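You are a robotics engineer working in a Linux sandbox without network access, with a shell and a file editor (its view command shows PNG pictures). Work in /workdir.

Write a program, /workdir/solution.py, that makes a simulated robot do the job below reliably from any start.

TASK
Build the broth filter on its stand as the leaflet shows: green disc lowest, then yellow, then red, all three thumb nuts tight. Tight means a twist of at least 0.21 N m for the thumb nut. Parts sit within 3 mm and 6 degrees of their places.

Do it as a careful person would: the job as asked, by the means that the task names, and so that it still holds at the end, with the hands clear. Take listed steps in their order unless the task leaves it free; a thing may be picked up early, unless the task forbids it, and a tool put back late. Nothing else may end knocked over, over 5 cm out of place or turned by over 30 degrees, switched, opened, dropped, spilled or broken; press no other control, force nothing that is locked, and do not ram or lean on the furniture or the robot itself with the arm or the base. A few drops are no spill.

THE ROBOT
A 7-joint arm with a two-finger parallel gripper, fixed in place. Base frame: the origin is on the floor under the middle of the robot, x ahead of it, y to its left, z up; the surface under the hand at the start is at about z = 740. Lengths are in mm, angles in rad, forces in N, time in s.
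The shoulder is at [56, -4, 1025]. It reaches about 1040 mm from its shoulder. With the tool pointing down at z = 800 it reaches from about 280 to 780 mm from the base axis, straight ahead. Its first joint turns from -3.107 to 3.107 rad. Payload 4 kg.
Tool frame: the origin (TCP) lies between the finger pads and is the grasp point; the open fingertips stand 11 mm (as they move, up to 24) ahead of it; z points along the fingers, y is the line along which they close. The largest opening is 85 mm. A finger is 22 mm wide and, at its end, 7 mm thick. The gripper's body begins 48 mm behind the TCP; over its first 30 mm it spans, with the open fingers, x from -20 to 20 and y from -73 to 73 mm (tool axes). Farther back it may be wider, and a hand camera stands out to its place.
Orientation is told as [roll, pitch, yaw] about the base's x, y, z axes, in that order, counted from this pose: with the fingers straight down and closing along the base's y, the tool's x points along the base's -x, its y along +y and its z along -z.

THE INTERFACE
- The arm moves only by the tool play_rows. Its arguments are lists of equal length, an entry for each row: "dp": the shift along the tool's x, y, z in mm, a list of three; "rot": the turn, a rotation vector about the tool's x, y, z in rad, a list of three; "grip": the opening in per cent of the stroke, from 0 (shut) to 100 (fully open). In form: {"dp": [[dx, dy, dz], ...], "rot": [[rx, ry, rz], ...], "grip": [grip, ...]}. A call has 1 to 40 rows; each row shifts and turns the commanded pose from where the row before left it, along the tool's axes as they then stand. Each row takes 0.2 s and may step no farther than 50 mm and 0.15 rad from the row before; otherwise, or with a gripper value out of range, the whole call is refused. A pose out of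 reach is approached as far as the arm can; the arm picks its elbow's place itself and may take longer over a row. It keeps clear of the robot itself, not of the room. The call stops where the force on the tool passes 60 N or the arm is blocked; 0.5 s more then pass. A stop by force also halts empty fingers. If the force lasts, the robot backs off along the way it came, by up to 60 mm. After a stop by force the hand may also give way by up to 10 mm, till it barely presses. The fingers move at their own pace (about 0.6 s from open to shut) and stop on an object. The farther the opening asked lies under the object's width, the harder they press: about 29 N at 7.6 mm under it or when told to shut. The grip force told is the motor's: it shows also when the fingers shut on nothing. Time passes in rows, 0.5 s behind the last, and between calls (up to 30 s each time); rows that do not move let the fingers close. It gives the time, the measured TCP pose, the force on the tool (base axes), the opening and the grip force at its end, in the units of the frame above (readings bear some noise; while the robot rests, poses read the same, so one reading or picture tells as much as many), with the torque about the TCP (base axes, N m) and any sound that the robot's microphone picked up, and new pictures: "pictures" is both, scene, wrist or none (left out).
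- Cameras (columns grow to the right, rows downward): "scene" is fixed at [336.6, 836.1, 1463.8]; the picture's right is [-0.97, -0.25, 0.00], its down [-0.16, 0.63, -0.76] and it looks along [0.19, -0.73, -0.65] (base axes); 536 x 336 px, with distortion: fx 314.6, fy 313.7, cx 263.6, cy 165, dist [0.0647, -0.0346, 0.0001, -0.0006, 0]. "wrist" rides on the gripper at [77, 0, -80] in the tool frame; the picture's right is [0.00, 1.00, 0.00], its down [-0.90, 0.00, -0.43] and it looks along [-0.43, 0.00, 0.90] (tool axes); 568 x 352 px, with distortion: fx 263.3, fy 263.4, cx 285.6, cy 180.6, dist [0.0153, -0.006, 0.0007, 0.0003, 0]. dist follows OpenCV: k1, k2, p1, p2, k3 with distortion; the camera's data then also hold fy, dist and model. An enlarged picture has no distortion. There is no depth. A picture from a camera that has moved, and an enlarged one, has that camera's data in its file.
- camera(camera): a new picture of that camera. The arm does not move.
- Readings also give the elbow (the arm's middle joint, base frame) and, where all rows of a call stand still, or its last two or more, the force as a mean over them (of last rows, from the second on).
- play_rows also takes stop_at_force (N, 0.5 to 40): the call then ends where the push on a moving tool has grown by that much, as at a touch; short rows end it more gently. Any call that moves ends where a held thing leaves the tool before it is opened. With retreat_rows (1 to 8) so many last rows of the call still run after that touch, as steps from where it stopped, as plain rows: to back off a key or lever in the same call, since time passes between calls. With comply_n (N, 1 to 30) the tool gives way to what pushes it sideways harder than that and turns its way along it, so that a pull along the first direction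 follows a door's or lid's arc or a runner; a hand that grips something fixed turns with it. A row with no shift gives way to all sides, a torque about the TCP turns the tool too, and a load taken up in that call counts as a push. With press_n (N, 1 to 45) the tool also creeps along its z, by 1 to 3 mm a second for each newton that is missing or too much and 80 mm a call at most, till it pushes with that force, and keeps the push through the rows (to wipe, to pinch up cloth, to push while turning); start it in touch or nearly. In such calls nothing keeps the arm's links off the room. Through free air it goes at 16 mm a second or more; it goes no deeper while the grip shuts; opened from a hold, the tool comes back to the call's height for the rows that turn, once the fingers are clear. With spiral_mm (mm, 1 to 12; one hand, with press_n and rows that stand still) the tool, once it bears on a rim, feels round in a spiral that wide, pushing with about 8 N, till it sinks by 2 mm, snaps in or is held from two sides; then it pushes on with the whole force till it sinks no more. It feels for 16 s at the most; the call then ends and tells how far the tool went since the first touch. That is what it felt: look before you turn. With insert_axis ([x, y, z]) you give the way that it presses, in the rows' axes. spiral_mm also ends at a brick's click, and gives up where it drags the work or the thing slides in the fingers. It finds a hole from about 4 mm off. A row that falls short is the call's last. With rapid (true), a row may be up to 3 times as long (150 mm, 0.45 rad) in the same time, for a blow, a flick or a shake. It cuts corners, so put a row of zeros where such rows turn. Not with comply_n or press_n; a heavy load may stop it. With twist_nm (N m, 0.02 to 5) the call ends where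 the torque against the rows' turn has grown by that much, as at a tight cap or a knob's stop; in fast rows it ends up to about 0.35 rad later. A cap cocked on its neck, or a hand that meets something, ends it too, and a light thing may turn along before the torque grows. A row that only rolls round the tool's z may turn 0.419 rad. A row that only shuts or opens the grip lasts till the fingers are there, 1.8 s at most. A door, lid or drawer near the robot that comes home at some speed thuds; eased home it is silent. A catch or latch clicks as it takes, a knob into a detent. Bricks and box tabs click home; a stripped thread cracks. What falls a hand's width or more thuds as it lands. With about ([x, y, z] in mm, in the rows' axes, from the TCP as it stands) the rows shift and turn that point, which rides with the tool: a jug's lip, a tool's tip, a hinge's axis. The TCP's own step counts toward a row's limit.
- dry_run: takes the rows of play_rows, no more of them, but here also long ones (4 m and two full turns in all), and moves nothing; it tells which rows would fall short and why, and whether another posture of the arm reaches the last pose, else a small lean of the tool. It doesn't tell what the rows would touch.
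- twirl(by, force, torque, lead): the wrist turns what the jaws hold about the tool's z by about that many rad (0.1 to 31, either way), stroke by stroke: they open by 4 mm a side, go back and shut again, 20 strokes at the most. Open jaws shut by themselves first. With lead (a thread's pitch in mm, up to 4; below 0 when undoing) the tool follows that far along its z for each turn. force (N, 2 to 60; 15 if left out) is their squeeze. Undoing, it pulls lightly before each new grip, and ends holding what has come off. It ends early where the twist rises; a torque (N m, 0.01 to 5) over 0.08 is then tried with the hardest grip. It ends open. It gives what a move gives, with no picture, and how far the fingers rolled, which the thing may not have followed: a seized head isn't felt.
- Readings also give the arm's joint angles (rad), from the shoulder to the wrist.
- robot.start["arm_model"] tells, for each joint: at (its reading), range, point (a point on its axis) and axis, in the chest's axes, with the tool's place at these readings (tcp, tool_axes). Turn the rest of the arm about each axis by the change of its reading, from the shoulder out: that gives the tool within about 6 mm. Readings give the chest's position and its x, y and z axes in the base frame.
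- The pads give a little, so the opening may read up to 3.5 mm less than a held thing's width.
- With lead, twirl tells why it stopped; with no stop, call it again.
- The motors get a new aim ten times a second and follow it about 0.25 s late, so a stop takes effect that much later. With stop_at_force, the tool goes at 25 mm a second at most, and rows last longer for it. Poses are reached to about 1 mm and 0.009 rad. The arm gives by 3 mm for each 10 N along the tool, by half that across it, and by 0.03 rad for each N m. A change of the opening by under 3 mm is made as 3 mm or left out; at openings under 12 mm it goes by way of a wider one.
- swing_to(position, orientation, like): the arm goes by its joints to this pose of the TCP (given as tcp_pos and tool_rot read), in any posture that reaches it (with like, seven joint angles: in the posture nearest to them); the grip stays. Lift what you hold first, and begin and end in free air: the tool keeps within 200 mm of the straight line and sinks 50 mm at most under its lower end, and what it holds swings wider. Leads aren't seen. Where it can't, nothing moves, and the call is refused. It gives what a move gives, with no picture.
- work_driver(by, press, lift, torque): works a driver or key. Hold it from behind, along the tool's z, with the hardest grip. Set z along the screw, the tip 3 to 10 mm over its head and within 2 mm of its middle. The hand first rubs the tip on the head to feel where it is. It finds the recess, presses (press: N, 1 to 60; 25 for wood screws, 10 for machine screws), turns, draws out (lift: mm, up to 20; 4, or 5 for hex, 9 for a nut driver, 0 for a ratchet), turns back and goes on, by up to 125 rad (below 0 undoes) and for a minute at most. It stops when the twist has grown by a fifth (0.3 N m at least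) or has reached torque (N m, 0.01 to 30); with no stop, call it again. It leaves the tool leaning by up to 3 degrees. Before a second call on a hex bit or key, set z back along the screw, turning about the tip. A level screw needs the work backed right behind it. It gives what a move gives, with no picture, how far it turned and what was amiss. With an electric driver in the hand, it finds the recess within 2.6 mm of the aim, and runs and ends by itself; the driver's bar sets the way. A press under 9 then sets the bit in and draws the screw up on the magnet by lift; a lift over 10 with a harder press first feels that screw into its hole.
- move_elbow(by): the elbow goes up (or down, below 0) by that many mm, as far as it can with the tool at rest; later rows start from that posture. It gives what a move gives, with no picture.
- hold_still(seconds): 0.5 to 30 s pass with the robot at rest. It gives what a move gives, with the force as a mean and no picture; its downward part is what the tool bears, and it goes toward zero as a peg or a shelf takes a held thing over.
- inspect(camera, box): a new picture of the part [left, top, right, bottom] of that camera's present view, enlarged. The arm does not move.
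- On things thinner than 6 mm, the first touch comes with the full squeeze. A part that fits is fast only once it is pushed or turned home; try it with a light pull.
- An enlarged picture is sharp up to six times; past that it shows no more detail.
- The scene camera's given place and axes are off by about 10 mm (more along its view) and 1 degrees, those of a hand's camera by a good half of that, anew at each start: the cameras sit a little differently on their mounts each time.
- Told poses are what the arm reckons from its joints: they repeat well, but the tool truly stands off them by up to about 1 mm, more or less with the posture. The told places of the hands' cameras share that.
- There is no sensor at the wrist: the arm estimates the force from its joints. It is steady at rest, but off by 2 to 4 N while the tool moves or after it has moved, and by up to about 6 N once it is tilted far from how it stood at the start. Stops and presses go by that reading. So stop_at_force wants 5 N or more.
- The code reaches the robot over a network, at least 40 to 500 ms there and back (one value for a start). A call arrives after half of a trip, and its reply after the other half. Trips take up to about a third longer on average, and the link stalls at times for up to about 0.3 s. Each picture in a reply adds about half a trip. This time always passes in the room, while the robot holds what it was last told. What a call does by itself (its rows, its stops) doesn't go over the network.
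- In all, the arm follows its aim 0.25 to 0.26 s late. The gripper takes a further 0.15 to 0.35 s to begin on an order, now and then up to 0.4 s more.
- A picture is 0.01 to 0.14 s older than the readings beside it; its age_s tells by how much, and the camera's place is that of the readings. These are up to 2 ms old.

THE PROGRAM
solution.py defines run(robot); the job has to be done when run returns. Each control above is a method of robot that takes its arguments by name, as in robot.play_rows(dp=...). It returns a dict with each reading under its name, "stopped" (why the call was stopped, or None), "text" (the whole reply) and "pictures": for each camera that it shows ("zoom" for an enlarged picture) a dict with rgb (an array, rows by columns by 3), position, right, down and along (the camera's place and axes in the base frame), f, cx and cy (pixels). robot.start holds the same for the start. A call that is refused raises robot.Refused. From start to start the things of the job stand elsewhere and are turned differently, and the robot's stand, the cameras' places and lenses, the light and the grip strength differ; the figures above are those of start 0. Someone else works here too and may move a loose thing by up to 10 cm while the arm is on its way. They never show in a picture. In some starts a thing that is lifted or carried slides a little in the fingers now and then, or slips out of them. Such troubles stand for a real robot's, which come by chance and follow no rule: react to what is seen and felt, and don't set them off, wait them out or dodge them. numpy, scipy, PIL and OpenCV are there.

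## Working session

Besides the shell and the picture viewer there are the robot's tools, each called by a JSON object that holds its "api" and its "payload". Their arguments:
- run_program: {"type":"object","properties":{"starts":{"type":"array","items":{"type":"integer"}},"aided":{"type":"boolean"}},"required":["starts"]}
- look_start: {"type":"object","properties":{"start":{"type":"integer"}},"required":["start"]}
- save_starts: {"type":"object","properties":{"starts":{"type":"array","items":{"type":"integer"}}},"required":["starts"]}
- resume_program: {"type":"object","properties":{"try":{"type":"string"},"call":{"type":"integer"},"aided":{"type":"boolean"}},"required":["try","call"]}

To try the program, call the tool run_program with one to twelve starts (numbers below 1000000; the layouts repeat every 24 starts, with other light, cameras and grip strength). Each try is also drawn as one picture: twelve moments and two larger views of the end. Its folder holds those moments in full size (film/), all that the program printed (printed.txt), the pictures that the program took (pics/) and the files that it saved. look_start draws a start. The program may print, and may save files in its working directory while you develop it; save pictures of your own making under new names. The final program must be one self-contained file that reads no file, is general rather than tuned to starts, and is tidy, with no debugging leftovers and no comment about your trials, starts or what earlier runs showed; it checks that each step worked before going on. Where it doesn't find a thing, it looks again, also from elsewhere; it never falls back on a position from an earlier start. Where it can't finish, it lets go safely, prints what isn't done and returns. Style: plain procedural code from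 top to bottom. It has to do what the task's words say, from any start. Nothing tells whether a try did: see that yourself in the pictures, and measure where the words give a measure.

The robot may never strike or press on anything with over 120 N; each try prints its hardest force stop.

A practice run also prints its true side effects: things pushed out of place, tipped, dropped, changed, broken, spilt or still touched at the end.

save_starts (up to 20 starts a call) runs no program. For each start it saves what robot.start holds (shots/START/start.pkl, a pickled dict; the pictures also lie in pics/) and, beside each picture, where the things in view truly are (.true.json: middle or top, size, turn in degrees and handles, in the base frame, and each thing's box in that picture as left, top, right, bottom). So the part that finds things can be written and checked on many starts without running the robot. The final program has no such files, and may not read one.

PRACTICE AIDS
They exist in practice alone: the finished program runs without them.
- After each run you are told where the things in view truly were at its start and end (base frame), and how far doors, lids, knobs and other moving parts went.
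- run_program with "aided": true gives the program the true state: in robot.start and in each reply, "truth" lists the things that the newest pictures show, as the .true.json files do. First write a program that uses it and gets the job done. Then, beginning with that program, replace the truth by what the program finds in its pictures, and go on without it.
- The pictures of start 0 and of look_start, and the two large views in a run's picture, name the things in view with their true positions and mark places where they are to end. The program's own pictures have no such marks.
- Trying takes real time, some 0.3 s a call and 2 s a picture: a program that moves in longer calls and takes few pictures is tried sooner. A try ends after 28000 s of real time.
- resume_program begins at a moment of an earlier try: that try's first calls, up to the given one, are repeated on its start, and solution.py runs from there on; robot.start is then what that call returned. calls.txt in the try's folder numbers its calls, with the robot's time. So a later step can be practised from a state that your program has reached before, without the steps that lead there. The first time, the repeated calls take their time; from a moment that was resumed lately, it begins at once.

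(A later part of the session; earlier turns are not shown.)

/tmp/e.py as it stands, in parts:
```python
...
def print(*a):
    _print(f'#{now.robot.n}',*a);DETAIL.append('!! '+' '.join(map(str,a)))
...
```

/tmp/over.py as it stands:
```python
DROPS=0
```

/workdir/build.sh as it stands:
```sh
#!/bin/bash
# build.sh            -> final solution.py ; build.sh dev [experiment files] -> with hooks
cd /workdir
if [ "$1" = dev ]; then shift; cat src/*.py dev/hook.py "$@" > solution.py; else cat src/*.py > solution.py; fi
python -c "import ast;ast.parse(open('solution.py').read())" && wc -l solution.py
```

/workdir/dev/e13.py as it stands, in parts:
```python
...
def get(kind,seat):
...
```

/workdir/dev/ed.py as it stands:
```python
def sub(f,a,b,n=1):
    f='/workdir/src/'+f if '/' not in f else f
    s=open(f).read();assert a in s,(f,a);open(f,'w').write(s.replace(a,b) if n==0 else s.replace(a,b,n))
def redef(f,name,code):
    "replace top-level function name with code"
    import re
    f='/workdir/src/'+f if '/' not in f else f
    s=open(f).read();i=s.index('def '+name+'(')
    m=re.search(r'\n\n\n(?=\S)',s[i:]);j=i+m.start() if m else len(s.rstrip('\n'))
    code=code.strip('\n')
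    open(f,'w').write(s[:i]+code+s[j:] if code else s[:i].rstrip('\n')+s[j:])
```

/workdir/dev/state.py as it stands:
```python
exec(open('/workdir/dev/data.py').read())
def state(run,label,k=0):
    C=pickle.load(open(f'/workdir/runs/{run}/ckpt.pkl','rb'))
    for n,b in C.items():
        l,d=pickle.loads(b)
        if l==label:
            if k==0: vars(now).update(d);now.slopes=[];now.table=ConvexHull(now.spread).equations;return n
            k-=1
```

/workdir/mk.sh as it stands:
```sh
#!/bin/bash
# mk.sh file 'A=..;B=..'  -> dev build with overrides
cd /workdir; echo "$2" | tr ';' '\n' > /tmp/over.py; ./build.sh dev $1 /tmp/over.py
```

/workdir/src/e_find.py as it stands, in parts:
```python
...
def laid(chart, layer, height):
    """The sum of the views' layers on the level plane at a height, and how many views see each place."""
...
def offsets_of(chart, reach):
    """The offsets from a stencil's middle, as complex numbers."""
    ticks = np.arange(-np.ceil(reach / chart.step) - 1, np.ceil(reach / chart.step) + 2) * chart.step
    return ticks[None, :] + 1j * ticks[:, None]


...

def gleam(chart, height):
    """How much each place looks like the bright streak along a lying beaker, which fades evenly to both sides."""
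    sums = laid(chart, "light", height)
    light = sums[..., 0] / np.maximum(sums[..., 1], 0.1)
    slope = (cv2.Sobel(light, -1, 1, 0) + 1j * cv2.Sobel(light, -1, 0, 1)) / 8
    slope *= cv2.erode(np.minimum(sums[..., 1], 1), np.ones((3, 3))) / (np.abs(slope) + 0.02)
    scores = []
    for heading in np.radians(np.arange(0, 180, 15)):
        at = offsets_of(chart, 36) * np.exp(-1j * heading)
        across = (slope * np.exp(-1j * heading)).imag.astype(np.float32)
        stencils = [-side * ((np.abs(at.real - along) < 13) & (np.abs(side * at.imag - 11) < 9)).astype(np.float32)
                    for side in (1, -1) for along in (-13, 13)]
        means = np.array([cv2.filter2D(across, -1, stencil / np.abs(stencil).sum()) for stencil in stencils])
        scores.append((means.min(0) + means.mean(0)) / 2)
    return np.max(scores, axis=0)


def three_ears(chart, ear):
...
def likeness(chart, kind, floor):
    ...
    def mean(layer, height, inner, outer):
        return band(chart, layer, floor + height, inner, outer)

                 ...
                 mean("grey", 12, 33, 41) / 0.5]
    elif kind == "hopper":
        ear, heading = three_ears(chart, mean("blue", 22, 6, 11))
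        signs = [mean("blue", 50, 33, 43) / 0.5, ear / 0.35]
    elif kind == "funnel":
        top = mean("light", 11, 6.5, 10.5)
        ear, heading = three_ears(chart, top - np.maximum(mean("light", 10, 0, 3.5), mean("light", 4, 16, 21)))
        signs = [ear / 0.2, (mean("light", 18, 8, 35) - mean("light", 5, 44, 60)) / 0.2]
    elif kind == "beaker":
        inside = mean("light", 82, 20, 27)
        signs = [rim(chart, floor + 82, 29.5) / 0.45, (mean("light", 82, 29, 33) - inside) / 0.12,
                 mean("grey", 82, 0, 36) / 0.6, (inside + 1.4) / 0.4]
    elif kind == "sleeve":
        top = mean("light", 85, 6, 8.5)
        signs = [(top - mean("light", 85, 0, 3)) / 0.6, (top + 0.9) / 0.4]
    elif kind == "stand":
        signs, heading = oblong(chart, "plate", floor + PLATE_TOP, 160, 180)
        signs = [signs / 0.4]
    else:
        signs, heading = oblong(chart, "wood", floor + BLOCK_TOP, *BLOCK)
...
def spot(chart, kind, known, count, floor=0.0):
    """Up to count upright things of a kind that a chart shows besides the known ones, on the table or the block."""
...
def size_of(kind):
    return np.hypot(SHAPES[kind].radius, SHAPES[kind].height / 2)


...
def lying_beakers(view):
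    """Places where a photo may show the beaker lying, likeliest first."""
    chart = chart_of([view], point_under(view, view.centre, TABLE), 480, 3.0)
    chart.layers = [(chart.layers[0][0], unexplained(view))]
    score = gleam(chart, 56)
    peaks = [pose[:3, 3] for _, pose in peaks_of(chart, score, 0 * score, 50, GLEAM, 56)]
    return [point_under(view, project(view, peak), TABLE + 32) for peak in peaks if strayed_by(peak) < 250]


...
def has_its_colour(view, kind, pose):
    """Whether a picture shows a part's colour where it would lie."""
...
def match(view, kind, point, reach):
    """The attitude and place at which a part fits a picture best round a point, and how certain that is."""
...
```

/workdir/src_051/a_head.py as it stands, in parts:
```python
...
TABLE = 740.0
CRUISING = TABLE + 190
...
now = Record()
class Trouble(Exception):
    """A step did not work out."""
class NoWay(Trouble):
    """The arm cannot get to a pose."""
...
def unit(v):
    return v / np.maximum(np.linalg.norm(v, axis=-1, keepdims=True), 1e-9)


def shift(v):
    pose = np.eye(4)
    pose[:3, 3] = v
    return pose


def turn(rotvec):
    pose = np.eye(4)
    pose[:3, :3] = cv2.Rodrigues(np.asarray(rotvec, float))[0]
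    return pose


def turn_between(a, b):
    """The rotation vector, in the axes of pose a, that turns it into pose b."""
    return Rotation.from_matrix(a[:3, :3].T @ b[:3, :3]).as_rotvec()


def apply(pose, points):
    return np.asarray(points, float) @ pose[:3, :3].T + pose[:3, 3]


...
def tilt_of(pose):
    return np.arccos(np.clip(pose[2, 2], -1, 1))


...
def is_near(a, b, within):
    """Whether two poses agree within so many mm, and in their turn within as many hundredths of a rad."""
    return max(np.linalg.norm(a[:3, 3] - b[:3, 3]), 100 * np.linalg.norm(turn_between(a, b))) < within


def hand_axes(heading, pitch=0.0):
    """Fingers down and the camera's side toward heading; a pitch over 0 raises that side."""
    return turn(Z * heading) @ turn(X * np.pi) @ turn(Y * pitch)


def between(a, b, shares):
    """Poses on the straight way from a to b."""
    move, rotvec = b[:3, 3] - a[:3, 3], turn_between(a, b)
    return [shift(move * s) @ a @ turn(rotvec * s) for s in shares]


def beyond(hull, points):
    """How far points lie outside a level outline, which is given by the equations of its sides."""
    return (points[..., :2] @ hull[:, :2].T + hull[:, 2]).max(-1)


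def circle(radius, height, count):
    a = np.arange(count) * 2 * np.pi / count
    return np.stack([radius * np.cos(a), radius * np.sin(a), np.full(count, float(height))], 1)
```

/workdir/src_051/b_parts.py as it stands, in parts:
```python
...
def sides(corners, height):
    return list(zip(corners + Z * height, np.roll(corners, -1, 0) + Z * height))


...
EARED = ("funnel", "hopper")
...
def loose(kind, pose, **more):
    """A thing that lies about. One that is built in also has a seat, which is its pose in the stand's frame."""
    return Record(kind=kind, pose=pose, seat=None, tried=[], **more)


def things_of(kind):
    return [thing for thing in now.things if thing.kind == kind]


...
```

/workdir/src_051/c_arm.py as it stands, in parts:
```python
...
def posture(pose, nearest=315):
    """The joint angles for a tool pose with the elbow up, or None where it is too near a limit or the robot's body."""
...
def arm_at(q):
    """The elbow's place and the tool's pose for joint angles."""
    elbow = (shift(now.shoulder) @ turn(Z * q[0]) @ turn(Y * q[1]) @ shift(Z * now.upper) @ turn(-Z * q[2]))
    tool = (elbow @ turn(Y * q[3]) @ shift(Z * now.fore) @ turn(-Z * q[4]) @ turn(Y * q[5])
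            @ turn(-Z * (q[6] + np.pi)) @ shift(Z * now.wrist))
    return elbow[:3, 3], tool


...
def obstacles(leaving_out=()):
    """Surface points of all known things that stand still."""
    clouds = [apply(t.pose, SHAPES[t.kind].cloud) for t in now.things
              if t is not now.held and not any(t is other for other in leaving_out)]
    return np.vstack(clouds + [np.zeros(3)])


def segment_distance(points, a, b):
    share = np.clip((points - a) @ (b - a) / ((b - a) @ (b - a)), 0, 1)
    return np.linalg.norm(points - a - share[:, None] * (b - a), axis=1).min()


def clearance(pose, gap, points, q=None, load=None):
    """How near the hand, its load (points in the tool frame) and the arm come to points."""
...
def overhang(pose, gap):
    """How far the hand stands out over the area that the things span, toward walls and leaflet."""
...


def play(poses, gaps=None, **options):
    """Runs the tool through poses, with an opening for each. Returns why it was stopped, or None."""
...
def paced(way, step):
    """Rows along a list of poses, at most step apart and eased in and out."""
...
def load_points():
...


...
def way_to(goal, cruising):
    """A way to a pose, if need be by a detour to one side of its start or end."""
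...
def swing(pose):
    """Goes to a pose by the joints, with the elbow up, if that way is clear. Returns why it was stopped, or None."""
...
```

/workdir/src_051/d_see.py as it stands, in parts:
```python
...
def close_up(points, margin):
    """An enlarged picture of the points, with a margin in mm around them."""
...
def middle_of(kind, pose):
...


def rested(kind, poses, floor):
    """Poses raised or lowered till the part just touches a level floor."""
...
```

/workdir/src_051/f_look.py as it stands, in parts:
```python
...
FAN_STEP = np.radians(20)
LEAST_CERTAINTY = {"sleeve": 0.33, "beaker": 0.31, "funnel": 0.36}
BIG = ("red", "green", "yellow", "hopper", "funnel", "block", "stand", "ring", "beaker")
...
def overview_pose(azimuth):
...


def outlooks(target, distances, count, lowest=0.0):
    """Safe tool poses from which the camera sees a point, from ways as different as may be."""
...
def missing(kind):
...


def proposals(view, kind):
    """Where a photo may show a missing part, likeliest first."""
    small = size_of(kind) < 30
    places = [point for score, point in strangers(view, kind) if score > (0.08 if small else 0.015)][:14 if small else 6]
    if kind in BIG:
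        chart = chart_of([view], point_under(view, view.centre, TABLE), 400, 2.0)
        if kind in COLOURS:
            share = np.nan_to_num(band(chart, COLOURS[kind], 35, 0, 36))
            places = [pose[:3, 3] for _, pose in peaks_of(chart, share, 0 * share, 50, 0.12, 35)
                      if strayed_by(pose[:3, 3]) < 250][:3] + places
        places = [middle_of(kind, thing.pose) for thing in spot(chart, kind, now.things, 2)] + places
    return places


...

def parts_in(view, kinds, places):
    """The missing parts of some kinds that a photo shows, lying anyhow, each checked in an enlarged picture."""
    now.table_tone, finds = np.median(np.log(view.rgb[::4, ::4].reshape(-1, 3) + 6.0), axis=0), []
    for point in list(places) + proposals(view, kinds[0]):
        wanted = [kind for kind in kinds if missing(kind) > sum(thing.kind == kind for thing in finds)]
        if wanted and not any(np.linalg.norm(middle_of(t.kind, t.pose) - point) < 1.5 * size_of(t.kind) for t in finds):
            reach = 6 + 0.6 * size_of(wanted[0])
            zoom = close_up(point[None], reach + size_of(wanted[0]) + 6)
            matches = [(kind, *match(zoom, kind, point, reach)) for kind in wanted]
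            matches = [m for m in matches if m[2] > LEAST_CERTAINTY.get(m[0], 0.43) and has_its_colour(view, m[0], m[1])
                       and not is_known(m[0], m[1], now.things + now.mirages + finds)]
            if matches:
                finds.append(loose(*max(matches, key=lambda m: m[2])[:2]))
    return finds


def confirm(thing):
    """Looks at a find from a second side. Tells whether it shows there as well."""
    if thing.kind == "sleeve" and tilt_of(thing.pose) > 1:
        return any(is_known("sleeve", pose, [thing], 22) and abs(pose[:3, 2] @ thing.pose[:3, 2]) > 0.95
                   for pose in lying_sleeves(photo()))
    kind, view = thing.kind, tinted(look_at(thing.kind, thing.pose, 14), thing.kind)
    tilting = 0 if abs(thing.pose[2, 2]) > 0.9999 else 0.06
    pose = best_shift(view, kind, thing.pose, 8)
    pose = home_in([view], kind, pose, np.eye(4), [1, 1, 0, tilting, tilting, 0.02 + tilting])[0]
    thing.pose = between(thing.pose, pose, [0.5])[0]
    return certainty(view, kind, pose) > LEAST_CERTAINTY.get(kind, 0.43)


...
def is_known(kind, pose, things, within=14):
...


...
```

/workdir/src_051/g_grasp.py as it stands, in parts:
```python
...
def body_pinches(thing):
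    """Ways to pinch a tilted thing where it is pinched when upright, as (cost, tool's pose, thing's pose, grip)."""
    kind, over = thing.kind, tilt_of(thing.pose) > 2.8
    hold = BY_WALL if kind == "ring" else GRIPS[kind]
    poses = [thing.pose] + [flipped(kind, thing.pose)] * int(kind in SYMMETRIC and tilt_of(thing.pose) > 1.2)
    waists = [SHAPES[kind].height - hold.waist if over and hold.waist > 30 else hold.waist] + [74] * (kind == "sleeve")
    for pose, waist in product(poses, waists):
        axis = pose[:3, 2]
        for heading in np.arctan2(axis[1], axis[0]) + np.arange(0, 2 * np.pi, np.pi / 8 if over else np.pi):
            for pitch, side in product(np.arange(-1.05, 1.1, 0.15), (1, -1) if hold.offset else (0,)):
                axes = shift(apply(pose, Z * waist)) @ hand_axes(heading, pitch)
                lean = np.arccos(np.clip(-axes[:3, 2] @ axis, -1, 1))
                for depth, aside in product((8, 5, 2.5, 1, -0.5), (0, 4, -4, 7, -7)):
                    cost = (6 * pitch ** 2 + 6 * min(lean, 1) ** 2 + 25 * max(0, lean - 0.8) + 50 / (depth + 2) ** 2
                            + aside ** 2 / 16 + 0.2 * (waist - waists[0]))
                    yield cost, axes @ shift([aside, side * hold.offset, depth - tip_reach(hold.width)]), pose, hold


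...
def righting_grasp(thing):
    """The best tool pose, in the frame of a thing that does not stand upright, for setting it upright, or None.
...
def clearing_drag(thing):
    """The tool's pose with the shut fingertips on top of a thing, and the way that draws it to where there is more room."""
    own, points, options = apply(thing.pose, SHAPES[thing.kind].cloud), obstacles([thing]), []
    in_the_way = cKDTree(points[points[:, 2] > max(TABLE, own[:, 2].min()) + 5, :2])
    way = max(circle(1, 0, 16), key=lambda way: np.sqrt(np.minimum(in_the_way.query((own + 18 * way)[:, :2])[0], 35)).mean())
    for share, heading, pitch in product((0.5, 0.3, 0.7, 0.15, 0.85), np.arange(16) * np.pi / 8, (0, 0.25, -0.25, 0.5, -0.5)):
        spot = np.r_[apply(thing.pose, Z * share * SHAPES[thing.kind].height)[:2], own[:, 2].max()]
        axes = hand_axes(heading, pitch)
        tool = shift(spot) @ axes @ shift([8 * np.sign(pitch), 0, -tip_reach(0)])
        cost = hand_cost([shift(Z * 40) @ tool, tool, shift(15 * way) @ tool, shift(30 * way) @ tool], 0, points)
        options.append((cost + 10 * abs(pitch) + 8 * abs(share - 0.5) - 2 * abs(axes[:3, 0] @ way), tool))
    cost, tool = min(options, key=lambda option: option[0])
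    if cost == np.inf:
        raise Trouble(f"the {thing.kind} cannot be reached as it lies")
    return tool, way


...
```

```bash
cd /workdir && grep -n "^def beyond" -A6 src/*.py && grep -n "^def turn_between" -A5 src/*.py && python - <<'E'
exec(open('/workdir/dev/ed.py').read())
redef('e_find.py','gleam','''
def gleam(chart, height):
    """How much each place looks like the bright streak along a lying beaker, which fades evenly to both sides."""
    sums, scores = laid(chart, "light", height), []
    light = sums[..., 0] / np.maximum(sums[..., 1], 0.1)
    slope = (cv2.Sobel(light, -1, 1, 0) + 1j * cv2.Sobel(light, -1, 0, 1)) / 8
    slope *= cv2.erode(np.minimum(sums[..., 1], 1), np.ones((3, 3))) / (0.02 + np.abs(slope) + 45 * np.abs(slope) ** 3)
    for heading in np.radians(np.arange(0, 180, 15)):
        at = offsets_of(chart, 30) * np.exp(-1j * heading)
        across = (slope * np.exp(-1j * heading)).imag.astype(np.float32)
        stencils = [-side * ((np.abs(at.real - along) < 11) & (np.abs(side * at.imag - 8) < 6)).astype(np.float32)
                    for side in (1, -1) for along in (-11, 11)]
        means = np.array([cv2.filter2D(across, -1, stencil / np.abs(stencil).sum()) for stencil in stencils])
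        scores.append((means.min(0) + means.mean(0)) / 2)
    around = cv2.medianBlur(np.clip(80 * light + 170, 0, 255).astype(np.uint8), 51) / 80 - 170 / 80
    return np.max(scores, axis=0) * np.clip(4 * (cv2.GaussianBlur(light, (0, 0), 1.5) - around), 0, 1)
''')
sub('e_find.py','50, GLEAM, 56','50, 0.25, 56')
sub('f_look.py','''        places = [middle_of(kind, thing.pose) for thing in spot(chart, kind, now.things, 2)] + places
''','''        elif kind == "beaker":
            places = lying_beakers(view)[:2] + places
        places = [middle_of(kind, thing.pose) for thing in spot(chart, kind, now.things, 2)] + places
''')
redef('f_look.py','parts_in','''
def parts_in(view, kinds, places):
    """The missing parts of some kinds that a photo shows, lying anyhow, each checked in an enlarged picture."""
    now.table_tone, finds = np.median(np.log(view.rgb[::4, ::4].reshape(-1, 3) + 6.0), axis=0), []
    for point in list(places) + proposals(view, kinds[0]):
        wanted = [kind for kind in kinds if missing(kind) > sum(t.kind == kind and t.worth > SURE for t in finds)]
        if wanted and not any(np.linalg.norm(middle_of(t.kind, t.pose) - point) < 1.5 * size_of(t.kind) for t in finds):
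            reach = 6 + 0.6 * size_of(wanted[0])
            zoom = close_up(point[None], reach + size_of(wanted[0]) + 6)
            matches = [(kind, *match(zoom, kind, point, reach)) for kind in wanted]
            matches = [m for m in matches if m[2] > LEAST_CERTAINTY.get(m[0], SURE) and has_its_colour(view, m[0], m[1])
                       and not is_known(m[0], m[1], now.things + now.mirages + finds)]
            if matches:
                finds.append(loose(*max(matches, key=lambda m: m[2])))
    return sorted(finds, key=lambda thing: -thing.worth)[:sum(map(missing, kinds))]
''')
sub('f_look.py','LEAST_CERTAINTY.get(kind, 0.43)','LEAST_CERTAINTY.get(kind, SURE)')
sub('f_look.py','LEAST_CERTAINTY = {','SURE, LEAST_CERTAINTY = 0.43, {')
sub('g_grasp.py','''            for pitch, side in product(np.arange(-1.05, 1.1, 0.15), (1, -1) if hold.offset else (0,)):
                axes = shift(apply(pose, Z * waist)) @ hand_axes(heading, pitch)
''','''            for pitch, side, roll in product(np.arange(-1.05, 1.1, 0.15), (1, -1) if hold.offset else (0,), rolls):
                axes = shift(apply(pose, Z * waist)) @ turn(axis * roll) @ hand_axes(heading, pitch)
                if posture(axes, 265) is None:
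                    continue
''')
sub('g_grasp.py','''    for pose, waist in product(poses, waists):
''','''    rolls = (0, 0.25, -0.25, 0.5, -0.5) if kind not in EARED and abs(thing.pose[2, 2]) < 0.7 else (0,)
    for pose, waist in product(poses, waists):
''')
sub('g_grasp.py','''+ aside ** 2 / 16 + 0.2 * (waist - waists[0]))''','''+ aside ** 2 / 16 + 0.2 * (waist - waists[0]) + 16 * abs(roll))''')
sub('g_grasp.py','''    way = max(circle(1, 0, 16), key=lambda way: np.sqrt(np.minimum(in_the_way.query((own + 18 * way)[:, :2])[0], 35)).mean())
''','''    out = (own.mean(0) - now.shoulder) * [1, 1, 0]
    inward = 0.002 * (500 * unit(out) - out)
    way = max(circle(1, 0, 16),
              key=lambda way: np.sqrt(np.minimum(in_the_way.query((own + 18 * way)[:, :2])[0], 35)).mean() + way @ inward)
''')
redef('c_arm.py','travel','''
def postures_along(poses):
    """The joint angles that the arm will have at poses. It takes the smallest steps, and so its elbow strays."""
    def step_between(a, b):
        return np.r_[(b[:3, 3] - a[:3, 3]) / 1000, a[:3, :3] @ turn_between(a, b)]

    postures = [now.joints]
    for pose in poses:
        q, tool = postures[-1], arm_at(postures[-1])[1]
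        rates = np.array([step_between(tool, arm_at(q + nudge)[1]) for nudge in np.eye(7) / 1000]).T * 1000
        postures.append(q + np.linalg.pinv(rates, 0.01) @ step_between(tool, pose))
    return postures[1:]


def has_strayed(q, points):
    """Whether the elbow is far from up, or out toward a wall, or the forearm down near things."""
    elbow, tool = arm_at(q)
    return abs(q[2]) > 0.6 or abs(q[2]) > 0.2 and (
        beyond(now.area, elbow) > -30 or segment_distance(points, elbow, apply(tool, -Z * now.wrist)) < 110)


def halt_for_elbow(way):
    """Where on a way there is room to put the elbow back up, if it would stray: last before that, or first after."""
    points, load, marks = obstacles(), load_points(), range(0, len(way), 3)
    postures = dict(zip(marks, postures_along(way[::3])))
    strayed = next((i for i in marks if has_strayed(postures[i], points)), None)
    for i in sorted(marks, key=lambda i: (i > strayed, abs(i - strayed))) if strayed is not None else ():
        if (abs(postures[i][2]) > 0.15 and posture(way[i]) is not None
                and clearance(way[i], now.gap, points, None, load) > 26 + 20 * abs(postures[i][2])):
            return i
    return None


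def travel(goal, cruising=CRUISING):
    """Goes to a pose round or over the things, with halts to keep the elbow up."""
    way, stopped = way_to(goal, cruising), None
    for _ in range(5):
        i = None if stopped else halt_for_elbow(way)
        if i is None:
            break
        stopped = (i and play(paced(way[:i + 1], 42.0))) or swing(way[i])
        way = [now.aim] + way[min(i + 1, len(way) - 1):]
    stopped = stopped or play(paced(way, 42.0))
    if not stopped and not is_near(now.pose, goal, 8):
        stopped = swing(goal)
    if stopped:
        raise Trouble(f"the arm was stopped on its way ({stopped})")
    if not is_near(now.pose, goal, 15):
        raise NoWay("the arm fell short")
    lag = np.linalg.norm(now.pose[:3, 3] - now.aim[:3, 3])
    now.aim = between(now.pose, now.aim, [0.7 / max(0.7, lag)])[0]
''')
E
grep -n "^def loose" -A6 src/*.py; grep -n "^def turn\b\|^def turn(" -A8 src/a_head.py; cat dev/e13.py
```

```text
src/a_head.py:101:def beyond(hull, points):
src/a_head.py-102-    """How far points lie outside a level outline, which is given by the equations of its sides."""
src/a_head.py-103-    return (points[..., :2] @ hull[:, :2].T + hull[:, 2]).max(-1)
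src/a_head.py-104-
src/a_head.py-105-
src/a_head.py-106-def circle(radius, height, count):
src/a_head.py-107-    a = np.arange(count) * 2 * np.pi / count
src/a_head.py:59:def turn_between(a, b):
src/a_head.py-60-    """The rotation vector, in the axes of pose a, that turns it into pose b."""
src/a_head.py-61-    return Rotation.from_matrix(a[:3, :3].T @ b[:3, :3]).as_rotvec()
src/a_head.py-62-
src/a_head.py-63-
src/a_head.py-64-def apply(pose, points):
src/b_parts.py:87:def loose(kind, pose, **more):
src/b_parts.py-88-    """A thing that lies about. One that is built in also has a seat, which is its pose in the stand's frame."""
src/b_parts.py-89-    return Record(kind=kind, pose=pose, seat=None, tried=[], **more)
src/b_parts.py-90-
src/b_parts.py-91-
src/b_parts.py-92-def things_of(kind):
src/b_parts.py-93-    return [thing for thing in now.things if thing.kind == kind]
53:def turn(rotvec):
54-    pose = np.eye(4)
55-    pose[:3, :3] = cv2.Rodrigues(np.asarray(rotvec, float))[0]
56-    return pose
57-
58-
59-def turn_between(a, b):
60-    """The rotation vector, in the axes of pose a, that turns it into pose b."""
61-    return Rotation.from_matrix(a[:3, :3].T @ b[:3, :3]).as_rotvec()
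# drop experiment: take a part, carry it toward its seat, drop it, recover; several times
import glob,os
_print=print
def print(*a):
    _print(f'#{now.robot.n}',*a);DETAIL.append('!! '+' '.join(map(str,a)))
_match=match
def match(view,kind,point,reach):
    p,s=_match(view,kind,point,reach);MATCH.append((now.robot.n,kind,point,p,s));return p,s
MATCH=[]
_confirm=confirm
def confirm(thing):
    ok=_confirm(thing);FITS.append((now.robot.n,'conf',thing.kind,thing.pose,ok));DETAIL.append(f'   conf {thing.kind} {middle_of(thing.kind,thing.pose).round().tolist()} tilt {np.degrees(tilt_of(thing.pose)):.0f} {ok}');return ok
_study=study
def study(thing):
    ok=_study(thing);m=middle_of(thing.kind,thing.pose);DETAIL.append(f'   study {thing.kind} {m.round(1).tolist()} tilt {np.degrees(tilt_of(thing.pose)):.0f} {ok} true {tr(NAME.get(thing.kind,thing.kind),m)}');return ok

KINDS=['hopper','funnel'];ROUNDS=3;LOWEST=130
def lies(kind):
    return [(t['centre'],t['tilt']) for t in now.robot.last or [] if NAME.get(kind,kind) in t['name']]
def get(kind,seat):
    failed=False;m=0
    while True:
        try:
            if failed: failed=False;recover(kind,seat,m)
            if now.held is not None and now.held.kind!=kind: set_down()
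            if now.held is None: take(kind,seat)
            return True
        except Trouble as e:
            print(kind,e);failed=True;m+=5 if isinstance(e,NotFound) else 1
            if m>4: return False
def experiment(robot):
    rng=np.random.default_rng(int(abs(robot.start['tcp_pos'][0])*10))
    begin(robot);prepare()
    try:
        for kind in KINDS:
            seat=dict(steps())[kind];n0=None
            for k in range(ROUNDS+1):
                checkpoint(f'{kind}{k}')
                if n0 is not None:
                    try: recover(kind,seat,1)
                    except Trouble as e: print('recover',e)
                    DETAIL.append(f'   lies {lies(kind)}')
                ok=get(kind,seat)
                if n0 is not None: print('RESULT',kind,'ok' if ok else 'FAIL',robot.n-n0,'calls')
                if not ok: break
                if k==ROUNDS: set_down();break
                try:
                    c,s=best_seating(kind,now.grip,seat,now.in_hand,obstacles());bring_near(now.stand.pose@shift(Z*(entry_height(kind,s)+25))@s@inverse(now.in_hand))
                    rows=paced(way_to(now.stand.pose@shift(Z*(entry_height(kind,s)+25))@s@inverse(now.in_hand),CRUISING),42.0)
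                    ok=[i for i,p in enumerate(rows) if apart(p@now.in_hand,now.stand.pose)>120 and p[2,3]>740+LOWEST] or [0]
                    i=ok[int(rng.random()*len(ok))];print(f'DROP {kind} at {rows[i][:3,3].round().tolist()}')
                    rows=rows[:i+2];play(rows,[0.0]*min(i,len(rows))+[min(85,GRIPS[kind].width+12)]*(len(rows)-min(i,len(rows))))
                    thing=now.held;now.held=None;thing.pose=now.pose@now.in_hand;forget(thing)
                except Trouble as e: DETAIL.append(str(e))
                n0=robot.n
            if now.held is not None: set_down()
            back_off()
    except Trouble as e: print('STOPPED',e)
    finally: pickle.dump(MATCH,open('match.pkl','wb'))
```

```bash
cd /workdir && python - <<'E'
exec(open('/workdir/dev/ed.py').read())
sub('f_look.py','''                finds.append(loose(*max(matches, key=lambda m: m[2])))
''','''                kind, pose, worth = max(matches, key=lambda m: m[2])
                finds.append(loose(kind, pose, worth=worth))
''')
E
cat > dev/t_lyb.py <<'E'
exec(open('/workdir/dev/state.py').read())
state('051_start70',3)
b=things_of('beaker')[0];now.gap=82
import time
def lying(kind,x,y,h):
    p=turn(Z*np.radians(h))@turn(Y*np.pi/2);return rested(kind,shift(np.array([x,y,770])-middle_of(kind,p))@p,TABLE)
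for kind in('beaker','sleeve','washer'):
 b.kind=kind
 for x,y in((607,520),(715,472)):
  for h in (33,78,123,168,213,303):
    b.pose=lying(kind,x,y,h);b.tried=[];t=time.time()
    g,hold=righting_grasp(b)
    if g is None: print(kind,x,y,h,None,clearing_drag(b)[1].round(1) if x<700 else '','%.1fs'%(time.time()-t),end=' | ');continue
    tool=b.pose@g;print(kind,x,h,'sl %.2f ln %.2f oh %d %.1fs'%(np.pi-tilt_of(tool),np.arccos(-tool[:3,2]@b.pose[:3,2]),overhang(tool,73),time.time()-t),end=' | ')
  print()
# halts
b.kind='beaker';b.pose=shift([553,459,740])
a=overview_pose(0.2);now.aim=now.pose=a;now.joints=posture(a)
for g in outlooks(np.array([600,0,740.]),(400,),4,940):
    t=time.time();w=way_to(g,CRUISING);t1=time.time();i=halt_for_elbow(w);print(len(w),i,round(postures_along(w[::3])[-1][2],2),round(t1-t,2),round(time.time()-t1,2))
E
python dev/t_lyb.py
```

```text
beaker 607 33 sl 0.64 ln 2.17 oh 94 2.8s | beaker 607 78 sl 0.51 ln 2.02 oh 96 3.1s | beaker 607 123 sl 0.50 ln 1.57 oh 99 4.2s | beaker 607 168 sl 0.76 ln 0.97 oh 85 6.4s | beaker 607 213 sl 0.78 ln 0.82 oh 60 3.1s | beaker 607 303 sl 0.76 ln 0.97 oh 95 5.1s | 
beaker 715 33 sl 0.66 ln 2.02 oh 136 1.7s | beaker 715 78 sl 0.52 ln 1.72 oh 157 2.0s | beaker 715 123 sl 0.66 ln 1.12 oh 157 2.0s | beaker 715 168 sl 0.92 ln 0.67 oh 131 4.1s | beaker 715 213 sl 0.87 ln 0.82 oh 97 2.5s | beaker 715 303 sl 0.66 ln 1.12 oh 156 2.3s | 
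sleeve 607 33 sl 0.45 ln 1.12 oh 49 0.9s | sleeve 607 78 sl 0.75 ln 0.82 oh 64 2.0s | sleeve 607 123 sl 0.50 ln 1.57 oh 87 4.5s | sleeve 607 168 sl 0.78 ln 0.82 oh 88 6.7s | sleeve 607 213 sl 0.45 ln 1.12 oh 49 0.9s | sleeve 607 303 sl 0.50 ln 1.57 oh 87 4.4s | 
sleeve 715 33 sl 0.51 ln 1.12 oh 91 1.9s | sleeve 715 78 sl 0.90 ln 0.67 oh 123 4.0s | sleeve 715 123 sl 0.50 ln 1.57 oh 151 1.0s | sleeve 715 168 sl 0.90 ln 0.67 oh 123 3.7s | sleeve 715 213 sl 0.51 ln 1.12 oh 91 2.0s | sleeve 715 303 sl 0.50 ln 1.57 oh 151 1.1s | 
washer 607 33 sl 0.45 ln 1.12 oh 74 1.6s | washer 607 78 sl 0.51 ln 1.12 oh 85 3.3s | washer 607 123 sl 0.50 ln 1.57 oh 89 2.6s | washer 607 168 sl 0.78 ln 0.82 oh 96 4.0s | washer 607 213 sl 0.45 ln 1.12 oh 74 1.6s | washer 607 303 sl 0.50 ln 1.57 oh 89 2.6s | 
washer 715 33 sl 0.51 ln 1.12 oh 119 1.3s | washer 715 78 sl 1.05 ln 0.52 oh 144 2.6s | washer 715 123 sl 0.50 ln 1.57 oh 151 0.5s | washer 715 168 sl 1.05 ln 0.52 oh 145 2.5s | washer 715 213 sl 0.51 ln 1.12 oh 119 1.3s | washer 715 303 sl 0.50 ln 1.57 oh 151 0.5s | 
68 None 0.33 0.03 0.05
25 None 0.1 0.01 0.02
42 None 0.01 0.02 0.03
67 None -0.16 0.03 0.04
```

```bash
cd /workdir; ./mk.sh dev/e13.py 'KINDS=["beaker","ring"];ROUNDS=2;LOWEST=190' && tail -1 solution.py
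```

```text
2542 solution.py
LOWEST=190
```

{"api": "run_program", "payload": {"starts": [70,63,57,58,69,72], "aided": true}}

```text
start 70: the program ran to its end; ended at 805 s after 353 calls; force stops 0; side effects: none; picture: runs/052_start70/film.png
truly, at the start (base frame, mm): filter stand middle [459.0, 287.0, 874.0], turned -44.0 degrees; steel beaker middle [553.0, 459.0, 781.0], turned 138.0 degrees; funnel plate middle [527.0, 49.0, 753.0], turned 138.0 degrees; seal ring middle [288.0, 239.0, 749.0], turned -129.0 degrees; fine filter disc middle [266.0, 591.0, 753.0], turned -24.0 degrees; seal ring middle [247.0, 436.0, 749.0], turned -139.0 degrees; medium filter disc middle [192.0, 330.0, 753.0], turned 133.0 degrees; seal ring middle [125.0, 496.0, 749.0], turned -159.0 degrees; coarse filter disc middle [338.0, 383.0, 753.0], turned -36.0 degrees; seal ring middle [382.0, 503.0, 749.0], turned -117.0 degrees; filter hopper middle [644.0, 178.0, 769.0], turned -40.0 degrees; long sleeve middle [720.0, -75.0, 794.0], turned -45.0 degrees; thick washer middle [565.0, -87.0, 744.0], turned 169.0 degrees; long sleeve middle [759.0, -36.0, 794.0], turned -45.0 degrees; thick washer middle [667.0, -176.0, 744.0], turned 67.0 degrees; long sleeve middle [798.0, 3.0, 794.0], turned -45.0 degrees
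truly, at the end (base frame, mm): filter stand middle [459.0, 287.0, 874.0], turned -44.0 degrees; steel beaker middle [209.0, 520.0, 781.0], turned 70.0 degrees; funnel plate middle [527.0, 49.0, 753.0], turned 138.0 degrees; seal ring middle [420.0, 116.0, 749.0], turned -86.0 degrees; fine filter disc middle [263.0, 586.0, 753.0], turned -23.0 degrees; seal ring middle [247.0, 436.0, 749.0], turned -139.0 degrees; medium filter disc middle [192.0, 330.0, 753.0], turned 133.0 degrees; seal ring middle [87.0, 475.0, 749.0], turned -152.0 degrees; coarse filter disc middle [338.0, 383.0, 753.0], turned -36.0 degrees; seal ring middle [382.0, 503.0, 749.0], turned -117.0 degrees; filter hopper middle [644.0, 178.0, 769.0], turned -40.0 degrees; long sleeve middle [720.0, -75.0, 794.0], turned -45.0 degrees; thick washer middle [565.0, -87.0, 744.0], turned 169.0 degrees; long sleeve middle [759.0, -36.0, 794.0], turned -45.0 degrees; thick washer middle [667.0, -176.0, 744.0], turned 67.0 degrees; long sleeve middle [798.0, 3.0, 794.0], turned -45.0 degrees
#81 DROP beaker at [488.0, 394.0, 1131.0]
#133 RESULT beaker ok 51 calls
#133 DROP beaker at [456.0, 402.0, 1134.0]
#251 RESULT beaker ok 117 calls
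#270 DROP ring at [272.0, 230.0, 1091.0]
#305 RESULT ring ok 34 calls
#306 DROP ring at [265.0, 227.0, 1028.0]
#346 RESULT ring ok 39 calls
#353 cpu 144 calls 354

start 63: the program ran to its end; ended at 1982 s after 941 calls; force stops 1, the hardest at 67 N; side effects: bf seal2 on the floor; bf beaker is still touched; bf seal1 is still touched; picture: runs/052_start63/film.png
truly, at the start (base frame, mm): filter stand middle [418.0, 442.0, 874.0], turned -38.0 degrees; steel beaker middle [393.0, 687.0, 781.0], turned -148.0 degrees; funnel plate middle [462.0, 190.0, 753.0], turned 44.0 degrees; seal ring middle [184.0, 414.0, 749.0], turned 149.0 degrees; fine filter disc middle [84.0, 641.0, 753.0], turned -37.0 degrees; seal ring middle [248.0, 564.0, 749.0], turned -24.0 degrees; medium filter disc middle [102.0, 513.0, 753.0], turned -46.0 degrees; seal ring middle [-4.0, 581.0, 749.0], turned -54.0 degrees; coarse filter disc middle [289.0, 322.0, 753.0], turned 54.0 degrees; seal ring middle [277.0, 743.0, 749.0], turned 119.0 degrees; filter hopper middle [591.0, 318.0, 769.0], turned -44.0 degrees; long sleeve middle [634.0, 50.0, 794.0], turned -45.0 degrees; thick washer middle [624.0, 185.0, 756.0], turned -85.0 degrees; long sleeve middle [672.0, 89.0, 794.0], turned -45.0 degrees; thick washer middle [799.0, 118.0, 744.0], turned 8.0 degrees; long sleeve middle [711.0, 128.0, 794.0], turned -45.0 degrees
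truly, at the end (base frame, mm): filter stand middle [418.0, 442.0, 874.0], turned -38.0 degrees; steel beaker middle [195.0, 621.0, 783.0], turned -136.0 degrees; funnel plate middle [462.0, 190.0, 753.0], turned 44.0 degrees; seal ring middle [223.0, 479.0, 749.0], turned 140.0 degrees; fine filter disc middle [84.0, 641.0, 753.0], turned -37.0 degrees; seal ring middle [237.0, 615.0, 784.0], turned -89.0 degrees; medium filter disc middle [102.0, 513.0, 753.0], turned -46.0 degrees; seal ring middle [38.0, 272.0, 31.0], turned -173.0 degrees; coarse filter disc middle [289.0, 322.0, 753.0], turned 54.0 degrees; seal ring middle [277.0, 743.0, 749.0], turned 119.0 degrees; filter hopper middle [591.0, 318.0, 769.0], turned -44.0 degrees; long sleeve middle [634.0, 50.0, 794.0], turned -45.0 degrees; thick washer middle [624.0, 185.0, 756.0], turned -85.0 degrees; long sleeve middle [672.0, 89.0, 794.0], turned -45.0 degrees; thick washer middle [799.0, 118.0, 744.0], turned 8.0 degrees; long sleeve middle [711.0, 128.0, 794.0], turned -45.0 degrees
#81 DROP beaker at [335.0, 587.0, 984.0]
#161 beaker the beaker is not in the fingers
#248 beaker the beaker is not where it was
#302 beaker what looked like the beaker is none
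#490 beaker what looked like the beaker is none
#766 beaker no beaker was found
#766 RESULT beaker FAIL 684 calls
#779 DROP ring at [224.0, 479.0, 940.0]
#838 ring the ring is not where it was
#893 RESULT ring ok 113 calls
#896 DROP ring at [208.0, 545.0, 981.0]
#935 RESULT ring ok 38 calls
#936 STOPPED the ring is not in the fingers
#936 cpu 495 calls 937

start 57: the program ran to its end; ended at 731 s after 365 calls; force stops 0; side effects: none; picture: runs/052_start57/film.png
truly, at the start (base frame, mm): filter stand middle [400.0, 274.0, 874.0], turned 135.0 degrees; steel beaker middle [454.0, 544.0, 781.0], turned 96.0 degrees; funnel plate middle [515.0, 90.0, 753.0], turned -46.0 degrees; seal ring middle [205.0, 308.0, 749.0], turned -39.0 degrees; fine filter disc middle [154.0, 572.0, 753.0], turned -50.0 degrees; seal ring middle [288.0, 444.0, 749.0], turned -74.0 degrees; medium filter disc middle [142.0, 404.0, 753.0], turned 71.0 degrees; seal ring middle [43.0, 502.0, 749.0], turned -51.0 degrees; coarse filter disc middle [495.0, 402.0, 753.0], turned 80.0 degrees; seal ring middle [344.0, 699.0, 749.0], turned 101.0 degrees; filter hopper middle [619.0, 220.0, 769.0], turned -40.0 degrees; long sleeve middle [675.0, -35.0, 794.0], turned -44.0 degrees; thick washer middle [843.0, 46.0, 744.0], turned -139.0 degrees; long sleeve middle [713.0, 4.0, 794.0], turned -44.0 degrees; thick washer middle [578.0, -50.0, 744.0], turned -169.0 degrees; long sleeve middle [751.0, 44.0, 794.0], turned -44.0 degrees
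truly, at the end (base frame, mm): filter stand middle [400.0, 274.0, 874.0], turned 135.0 degrees; steel beaker middle [362.0, 521.0, 781.0], turned -169.0 degrees; funnel plate middle [515.0, 90.0, 753.0], turned -46.0 degrees; seal ring middle [272.0, 596.0, 749.0], turned -162.0 degrees; fine filter disc middle [154.0, 572.0, 753.0], turned -50.0 degrees; seal ring middle [256.0, 461.0, 749.0], turned -90.0 degrees; medium filter disc middle [142.0, 404.0, 753.0], turned 71.0 degrees; seal ring middle [43.0, 502.0, 749.0], turned -51.0 degrees; coarse filter disc middle [495.0, 402.0, 753.0], turned 80.0 degrees; seal ring middle [344.0, 699.0, 749.0], turned 101.0 degrees; filter hopper middle [619.0, 220.0, 769.0], turned -40.0 degrees; long sleeve middle [675.0, -35.0, 794.0], turned -44.0 degrees; thick washer middle [843.0, 46.0, 744.0], turned -139.0 degrees; long sleeve middle [713.0, 4.0, 794.0], turned -44.0 degrees; thick washer middle [578.0, -50.0, 744.0], turned -169.0 degrees; long sleeve middle [751.0, 44.0, 794.0], turned -44.0 degrees
#64 DROP beaker at [416.0, 492.0, 1028.0]
#115 RESULT beaker ok 50 calls
#115 DROP beaker at [422.0, 490.0, 954.0]
#226 RESULT beaker ok 110 calls
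#243 DROP ring at [303.0, 398.0, 1090.0]
#282 RESULT ring ok 38 calls
#283 DROP ring at [274.0, 418.0, 981.0]
#358 RESULT ring ok 74 calls
#365 cpu 143 calls 366

start 58: the program ran to its end; ended at 643 s after 379 calls; force stops 0; side effects: none; picture: runs/052_start58/film.png
truly, at the start (base frame, mm): filter stand middle [443.0, 341.0, 874.0], turned -46.0 degrees; steel beaker middle [329.0, 534.0, 781.0], turned 160.0 degrees; funnel plate middle [486.0, 91.0, 753.0], turned -41.0 degrees; seal ring middle [261.0, 263.0, 749.0], turned -90.0 degrees; fine filter disc middle [142.0, 558.0, 753.0], turned -42.0 degrees; seal ring middle [216.0, 488.0, 749.0], turned -45.0 degrees; medium filter disc middle [125.0, 405.0, 753.0], turned -65.0 degrees; seal ring middle [34.0, 473.0, 749.0], turned -46.0 degrees; coarse filter disc middle [295.0, 419.0, 753.0], turned -127.0 degrees; seal ring middle [293.0, 657.0, 749.0], turned 45.0 degrees; filter hopper middle [601.0, 213.0, 769.0], turned -50.0 degrees; long sleeve middle [683.0, -17.0, 794.0], turned -46.0 degrees; thick washer middle [516.0, -36.0, 744.0], turned -48.0 degrees; long sleeve middle [723.0, 21.0, 794.0], turned -46.0 degrees; thick washer middle [644.0, -86.0, 744.0], turned 165.0 degrees; long sleeve middle [762.0, 59.0, 794.0], turned -46.0 degrees
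truly, at the end (base frame, mm): filter stand middle [443.0, 341.0, 874.0], turned -46.0 degrees; steel beaker middle [362.0, 533.0, 781.0], turned 154.0 degrees; funnel plate middle [486.0, 91.0, 753.0], turned -41.0 degrees; seal ring middle [226.0, 324.0, 749.0], turned -108.0 degrees; fine filter disc middle [142.0, 558.0, 753.0], turned -42.0 degrees; seal ring middle [216.0, 488.0, 749.0], turned -45.0 degrees; medium filter disc middle [125.0, 405.0, 753.0], turned -65.0 degrees; seal ring middle [34.0, 473.0, 749.0], turned -46.0 degrees; coarse filter disc middle [295.0, 419.0, 753.0], turned -127.0 degrees; seal ring middle [293.0, 657.0, 749.0], turned 45.0 degrees; filter hopper middle [601.0, 213.0, 769.0], turned -50.0 degrees; long sleeve middle [683.0, -17.0, 794.0], turned -46.0 degrees; thick washer middle [516.0, -36.0, 744.0], turned -48.0 degrees; long sleeve middle [723.0, 21.0, 794.0], turned -46.0 degrees; thick washer middle [644.0, -86.0, 744.0], turned 165.0 degrees; long sleeve middle [762.0, 59.0, 794.0], turned -46.0 degrees
#173 DROP beaker at [328.0, 536.0, 994.0]
#200 RESULT beaker ok 26 calls
#200 DROP beaker at [360.0, 516.0, 1091.0]
#235 RESULT beaker ok 34 calls
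#252 DROP ring at [241.0, 333.0, 981.0]
#291 RESULT ring ok 38 calls
#292 DROP ring at [267.0, 428.0, 1022.0]
#372 RESULT ring ok 79 calls
#379 cpu 158 calls 380

start 69: the program ran to its end; ended at 795 s after 406 calls; force stops 0; side effects: none; picture: runs/052_start69/film.png
truly, at the start (base frame, mm): filter stand middle [577.0, 208.0, 874.0], turned -90.0 degrees; steel beaker middle [740.0, 382.0, 781.0], turned 2.0 degrees; funnel plate middle [479.0, 2.0, 753.0], turned -89.0 degrees; seal ring middle [431.0, 372.0, 749.0], turned -30.0 degrees; fine filter disc middle [547.0, 583.0, 753.0], turned -152.0 degrees; seal ring middle [615.0, 397.0, 749.0], turned -14.0 degrees; medium filter disc middle [428.0, 502.0, 753.0], turned -98.0 degrees; seal ring middle [418.0, 634.0, 749.0], turned -90.0 degrees; coarse filter disc middle [408.0, 164.0, 753.0], turned 113.0 degrees; seal ring middle [716.0, 553.0, 749.0], turned -65.0 degrees; filter hopper middle [641.0, 9.0, 769.0], turned -91.0 degrees; long sleeve middle [483.0, -211.0, 794.0], turned -89.0 degrees; thick washer middle [696.0, 121.0, 744.0], turned 110.0 degrees; long sleeve middle [538.0, -210.0, 794.0], turned -89.0 degrees; thick washer middle [692.0, -124.0, 744.0], turned 150.0 degrees; long sleeve middle [593.0, -209.0, 794.0], turned -89.0 degrees
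truly, at the end (base frame, mm): filter stand middle [577.0, 208.0, 874.0], turned -90.0 degrees; steel beaker middle [574.0, 484.0, 781.0], turned -56.0 degrees; funnel plate middle [479.0, 2.0, 753.0], turned -89.0 degrees; seal ring middle [435.0, 369.0, 749.0], turned -65.0 degrees; fine filter disc middle [565.0, 642.0, 753.0], turned -151.0 degrees; seal ring middle [619.0, 402.0, 749.0], turned -14.0 degrees; medium filter disc middle [428.0, 502.0, 753.0], turned -98.0 degrees; seal ring middle [418.0, 634.0, 749.0], turned -90.0 degrees; coarse filter disc middle [408.0, 164.0, 753.0], turned 113.0 degrees; seal ring middle [716.0, 553.0, 749.0], turned -65.0 degrees; filter hopper middle [641.0, 9.0, 769.0], turned -91.0 degrees; long sleeve middle [483.0, -211.0, 794.0], turned -89.0 degrees; thick washer middle [696.0, 121.0, 744.0], turned 110.0 degrees; long sleeve middle [538.0, -210.0, 794.0], turned -89.0 degrees; thick washer middle [692.0, -124.0, 744.0], turned 150.0 degrees; long sleeve middle [593.0, -209.0, 794.0], turned -89.0 degrees
#89 DROP beaker at [479.0, 415.0, 1028.0]
#148 RESULT beaker ok 58 calls
#148 DROP beaker at [479.0, 427.0, 1034.0]
#258 RESULT beaker ok 109 calls
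#275 DROP ring at [566.0, 386.0, 1051.0]
#319 RESULT ring ok 43 calls
#320 DROP ring at [550.0, 335.0, 1087.0]
#399 RESULT ring ok 78 calls
#406 cpu 167 calls 407

start 72: the program ran to its end; ended at 794 s after 350 calls; force stops 0; side effects: none; picture: runs/052_start72/film.png
truly, at the start (base frame, mm): filter stand middle [581.0, 57.0, 874.0], turned -178.0 degrees; steel beaker middle [401.0, 19.0, 781.0], turned 17.0 degrees; funnel plate middle [416.0, -136.0, 753.0], turned -86.0 degrees; seal ring middle [370.0, 211.0, 749.0], turned 172.0 degrees; fine filter disc middle [498.0, 454.0, 753.0], turned -90.0 degrees; seal ring middle [510.0, 344.0, 749.0], turned -98.0 degrees; medium filter disc middle [486.0, 243.0, 753.0], turned -90.0 degrees; seal ring middle [394.0, 429.0, 749.0], turned -101.0 degrees; coarse filter disc middle [644.0, 214.0, 753.0], turned -175.0 degrees; seal ring middle [666.0, 464.0, 749.0], turned -105.0 degrees; filter hopper middle [611.0, -128.0, 769.0], turned -87.0 degrees; long sleeve middle [401.0, -345.0, 794.0], turned -96.0 degrees; thick washer middle [516.0, -463.0, 744.0], turned 78.0 degrees; long sleeve middle [455.0, -351.0, 794.0], turned -96.0 degrees; thick washer middle [392.0, -419.0, 744.0], turned -171.0 degrees; long sleeve middle [510.0, -357.0, 794.0], turned -96.0 degrees
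truly, at the end (base frame, mm): filter stand middle [557.0, 33.0, 874.0], turned 164.0 degrees; steel beaker middle [404.0, 311.0, 781.0], turned -80.0 degrees; funnel plate middle [416.0, -137.0, 753.0], turned -85.0 degrees; seal ring middle [561.0, 226.0, 749.0], turned 153.0 degrees; fine filter disc middle [498.0, 454.0, 753.0], turned -90.0 degrees; seal ring middle [555.0, 341.0, 749.0], turned -97.0 degrees; medium filter disc middle [478.0, 246.0, 753.0], turned -90.0 degrees; seal ring middle [547.0, 213.0, 765.0], turned -31.0 degrees; coarse filter disc middle [644.0, 214.0, 753.0], turned -175.0 degrees; seal ring middle [666.0, 464.0, 749.0], turned -105.0 degrees; filter hopper middle [611.0, -128.0, 769.0], turned -87.0 degrees; long sleeve middle [401.0, -345.0, 794.0], turned -96.0 degrees; thick washer middle [516.0, -463.0, 744.0], turned 78.0 degrees; long sleeve middle [455.0, -351.0, 794.0], turned -96.0 degrees; thick washer middle [392.0, -419.0, 744.0], turned -171.0 degrees; long sleeve middle [510.0, -357.0, 794.0], turned -96.0 degrees
#76 DROP beaker at [467.0, 33.0, 1140.0]
#122 beaker the arm was stopped on its way (stopped in row 30: the arm was blocked; the commanded pose is now the measured one)
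#129 RESULT beaker ok 52 calls
#129 DROP beaker at [367.0, 48.0, 1075.0]
#176 RESULT beaker ok 46 calls
#194 DROP ring at [513.0, 231.0, 1022.0]
#233 RESULT ring ok 38 calls
#234 DROP ring at [513.0, 231.0, 940.0]
#288 ring the fingers met something beside the ring
#343 RESULT ring ok 108 calls
#350 cpu 147 calls 351
```

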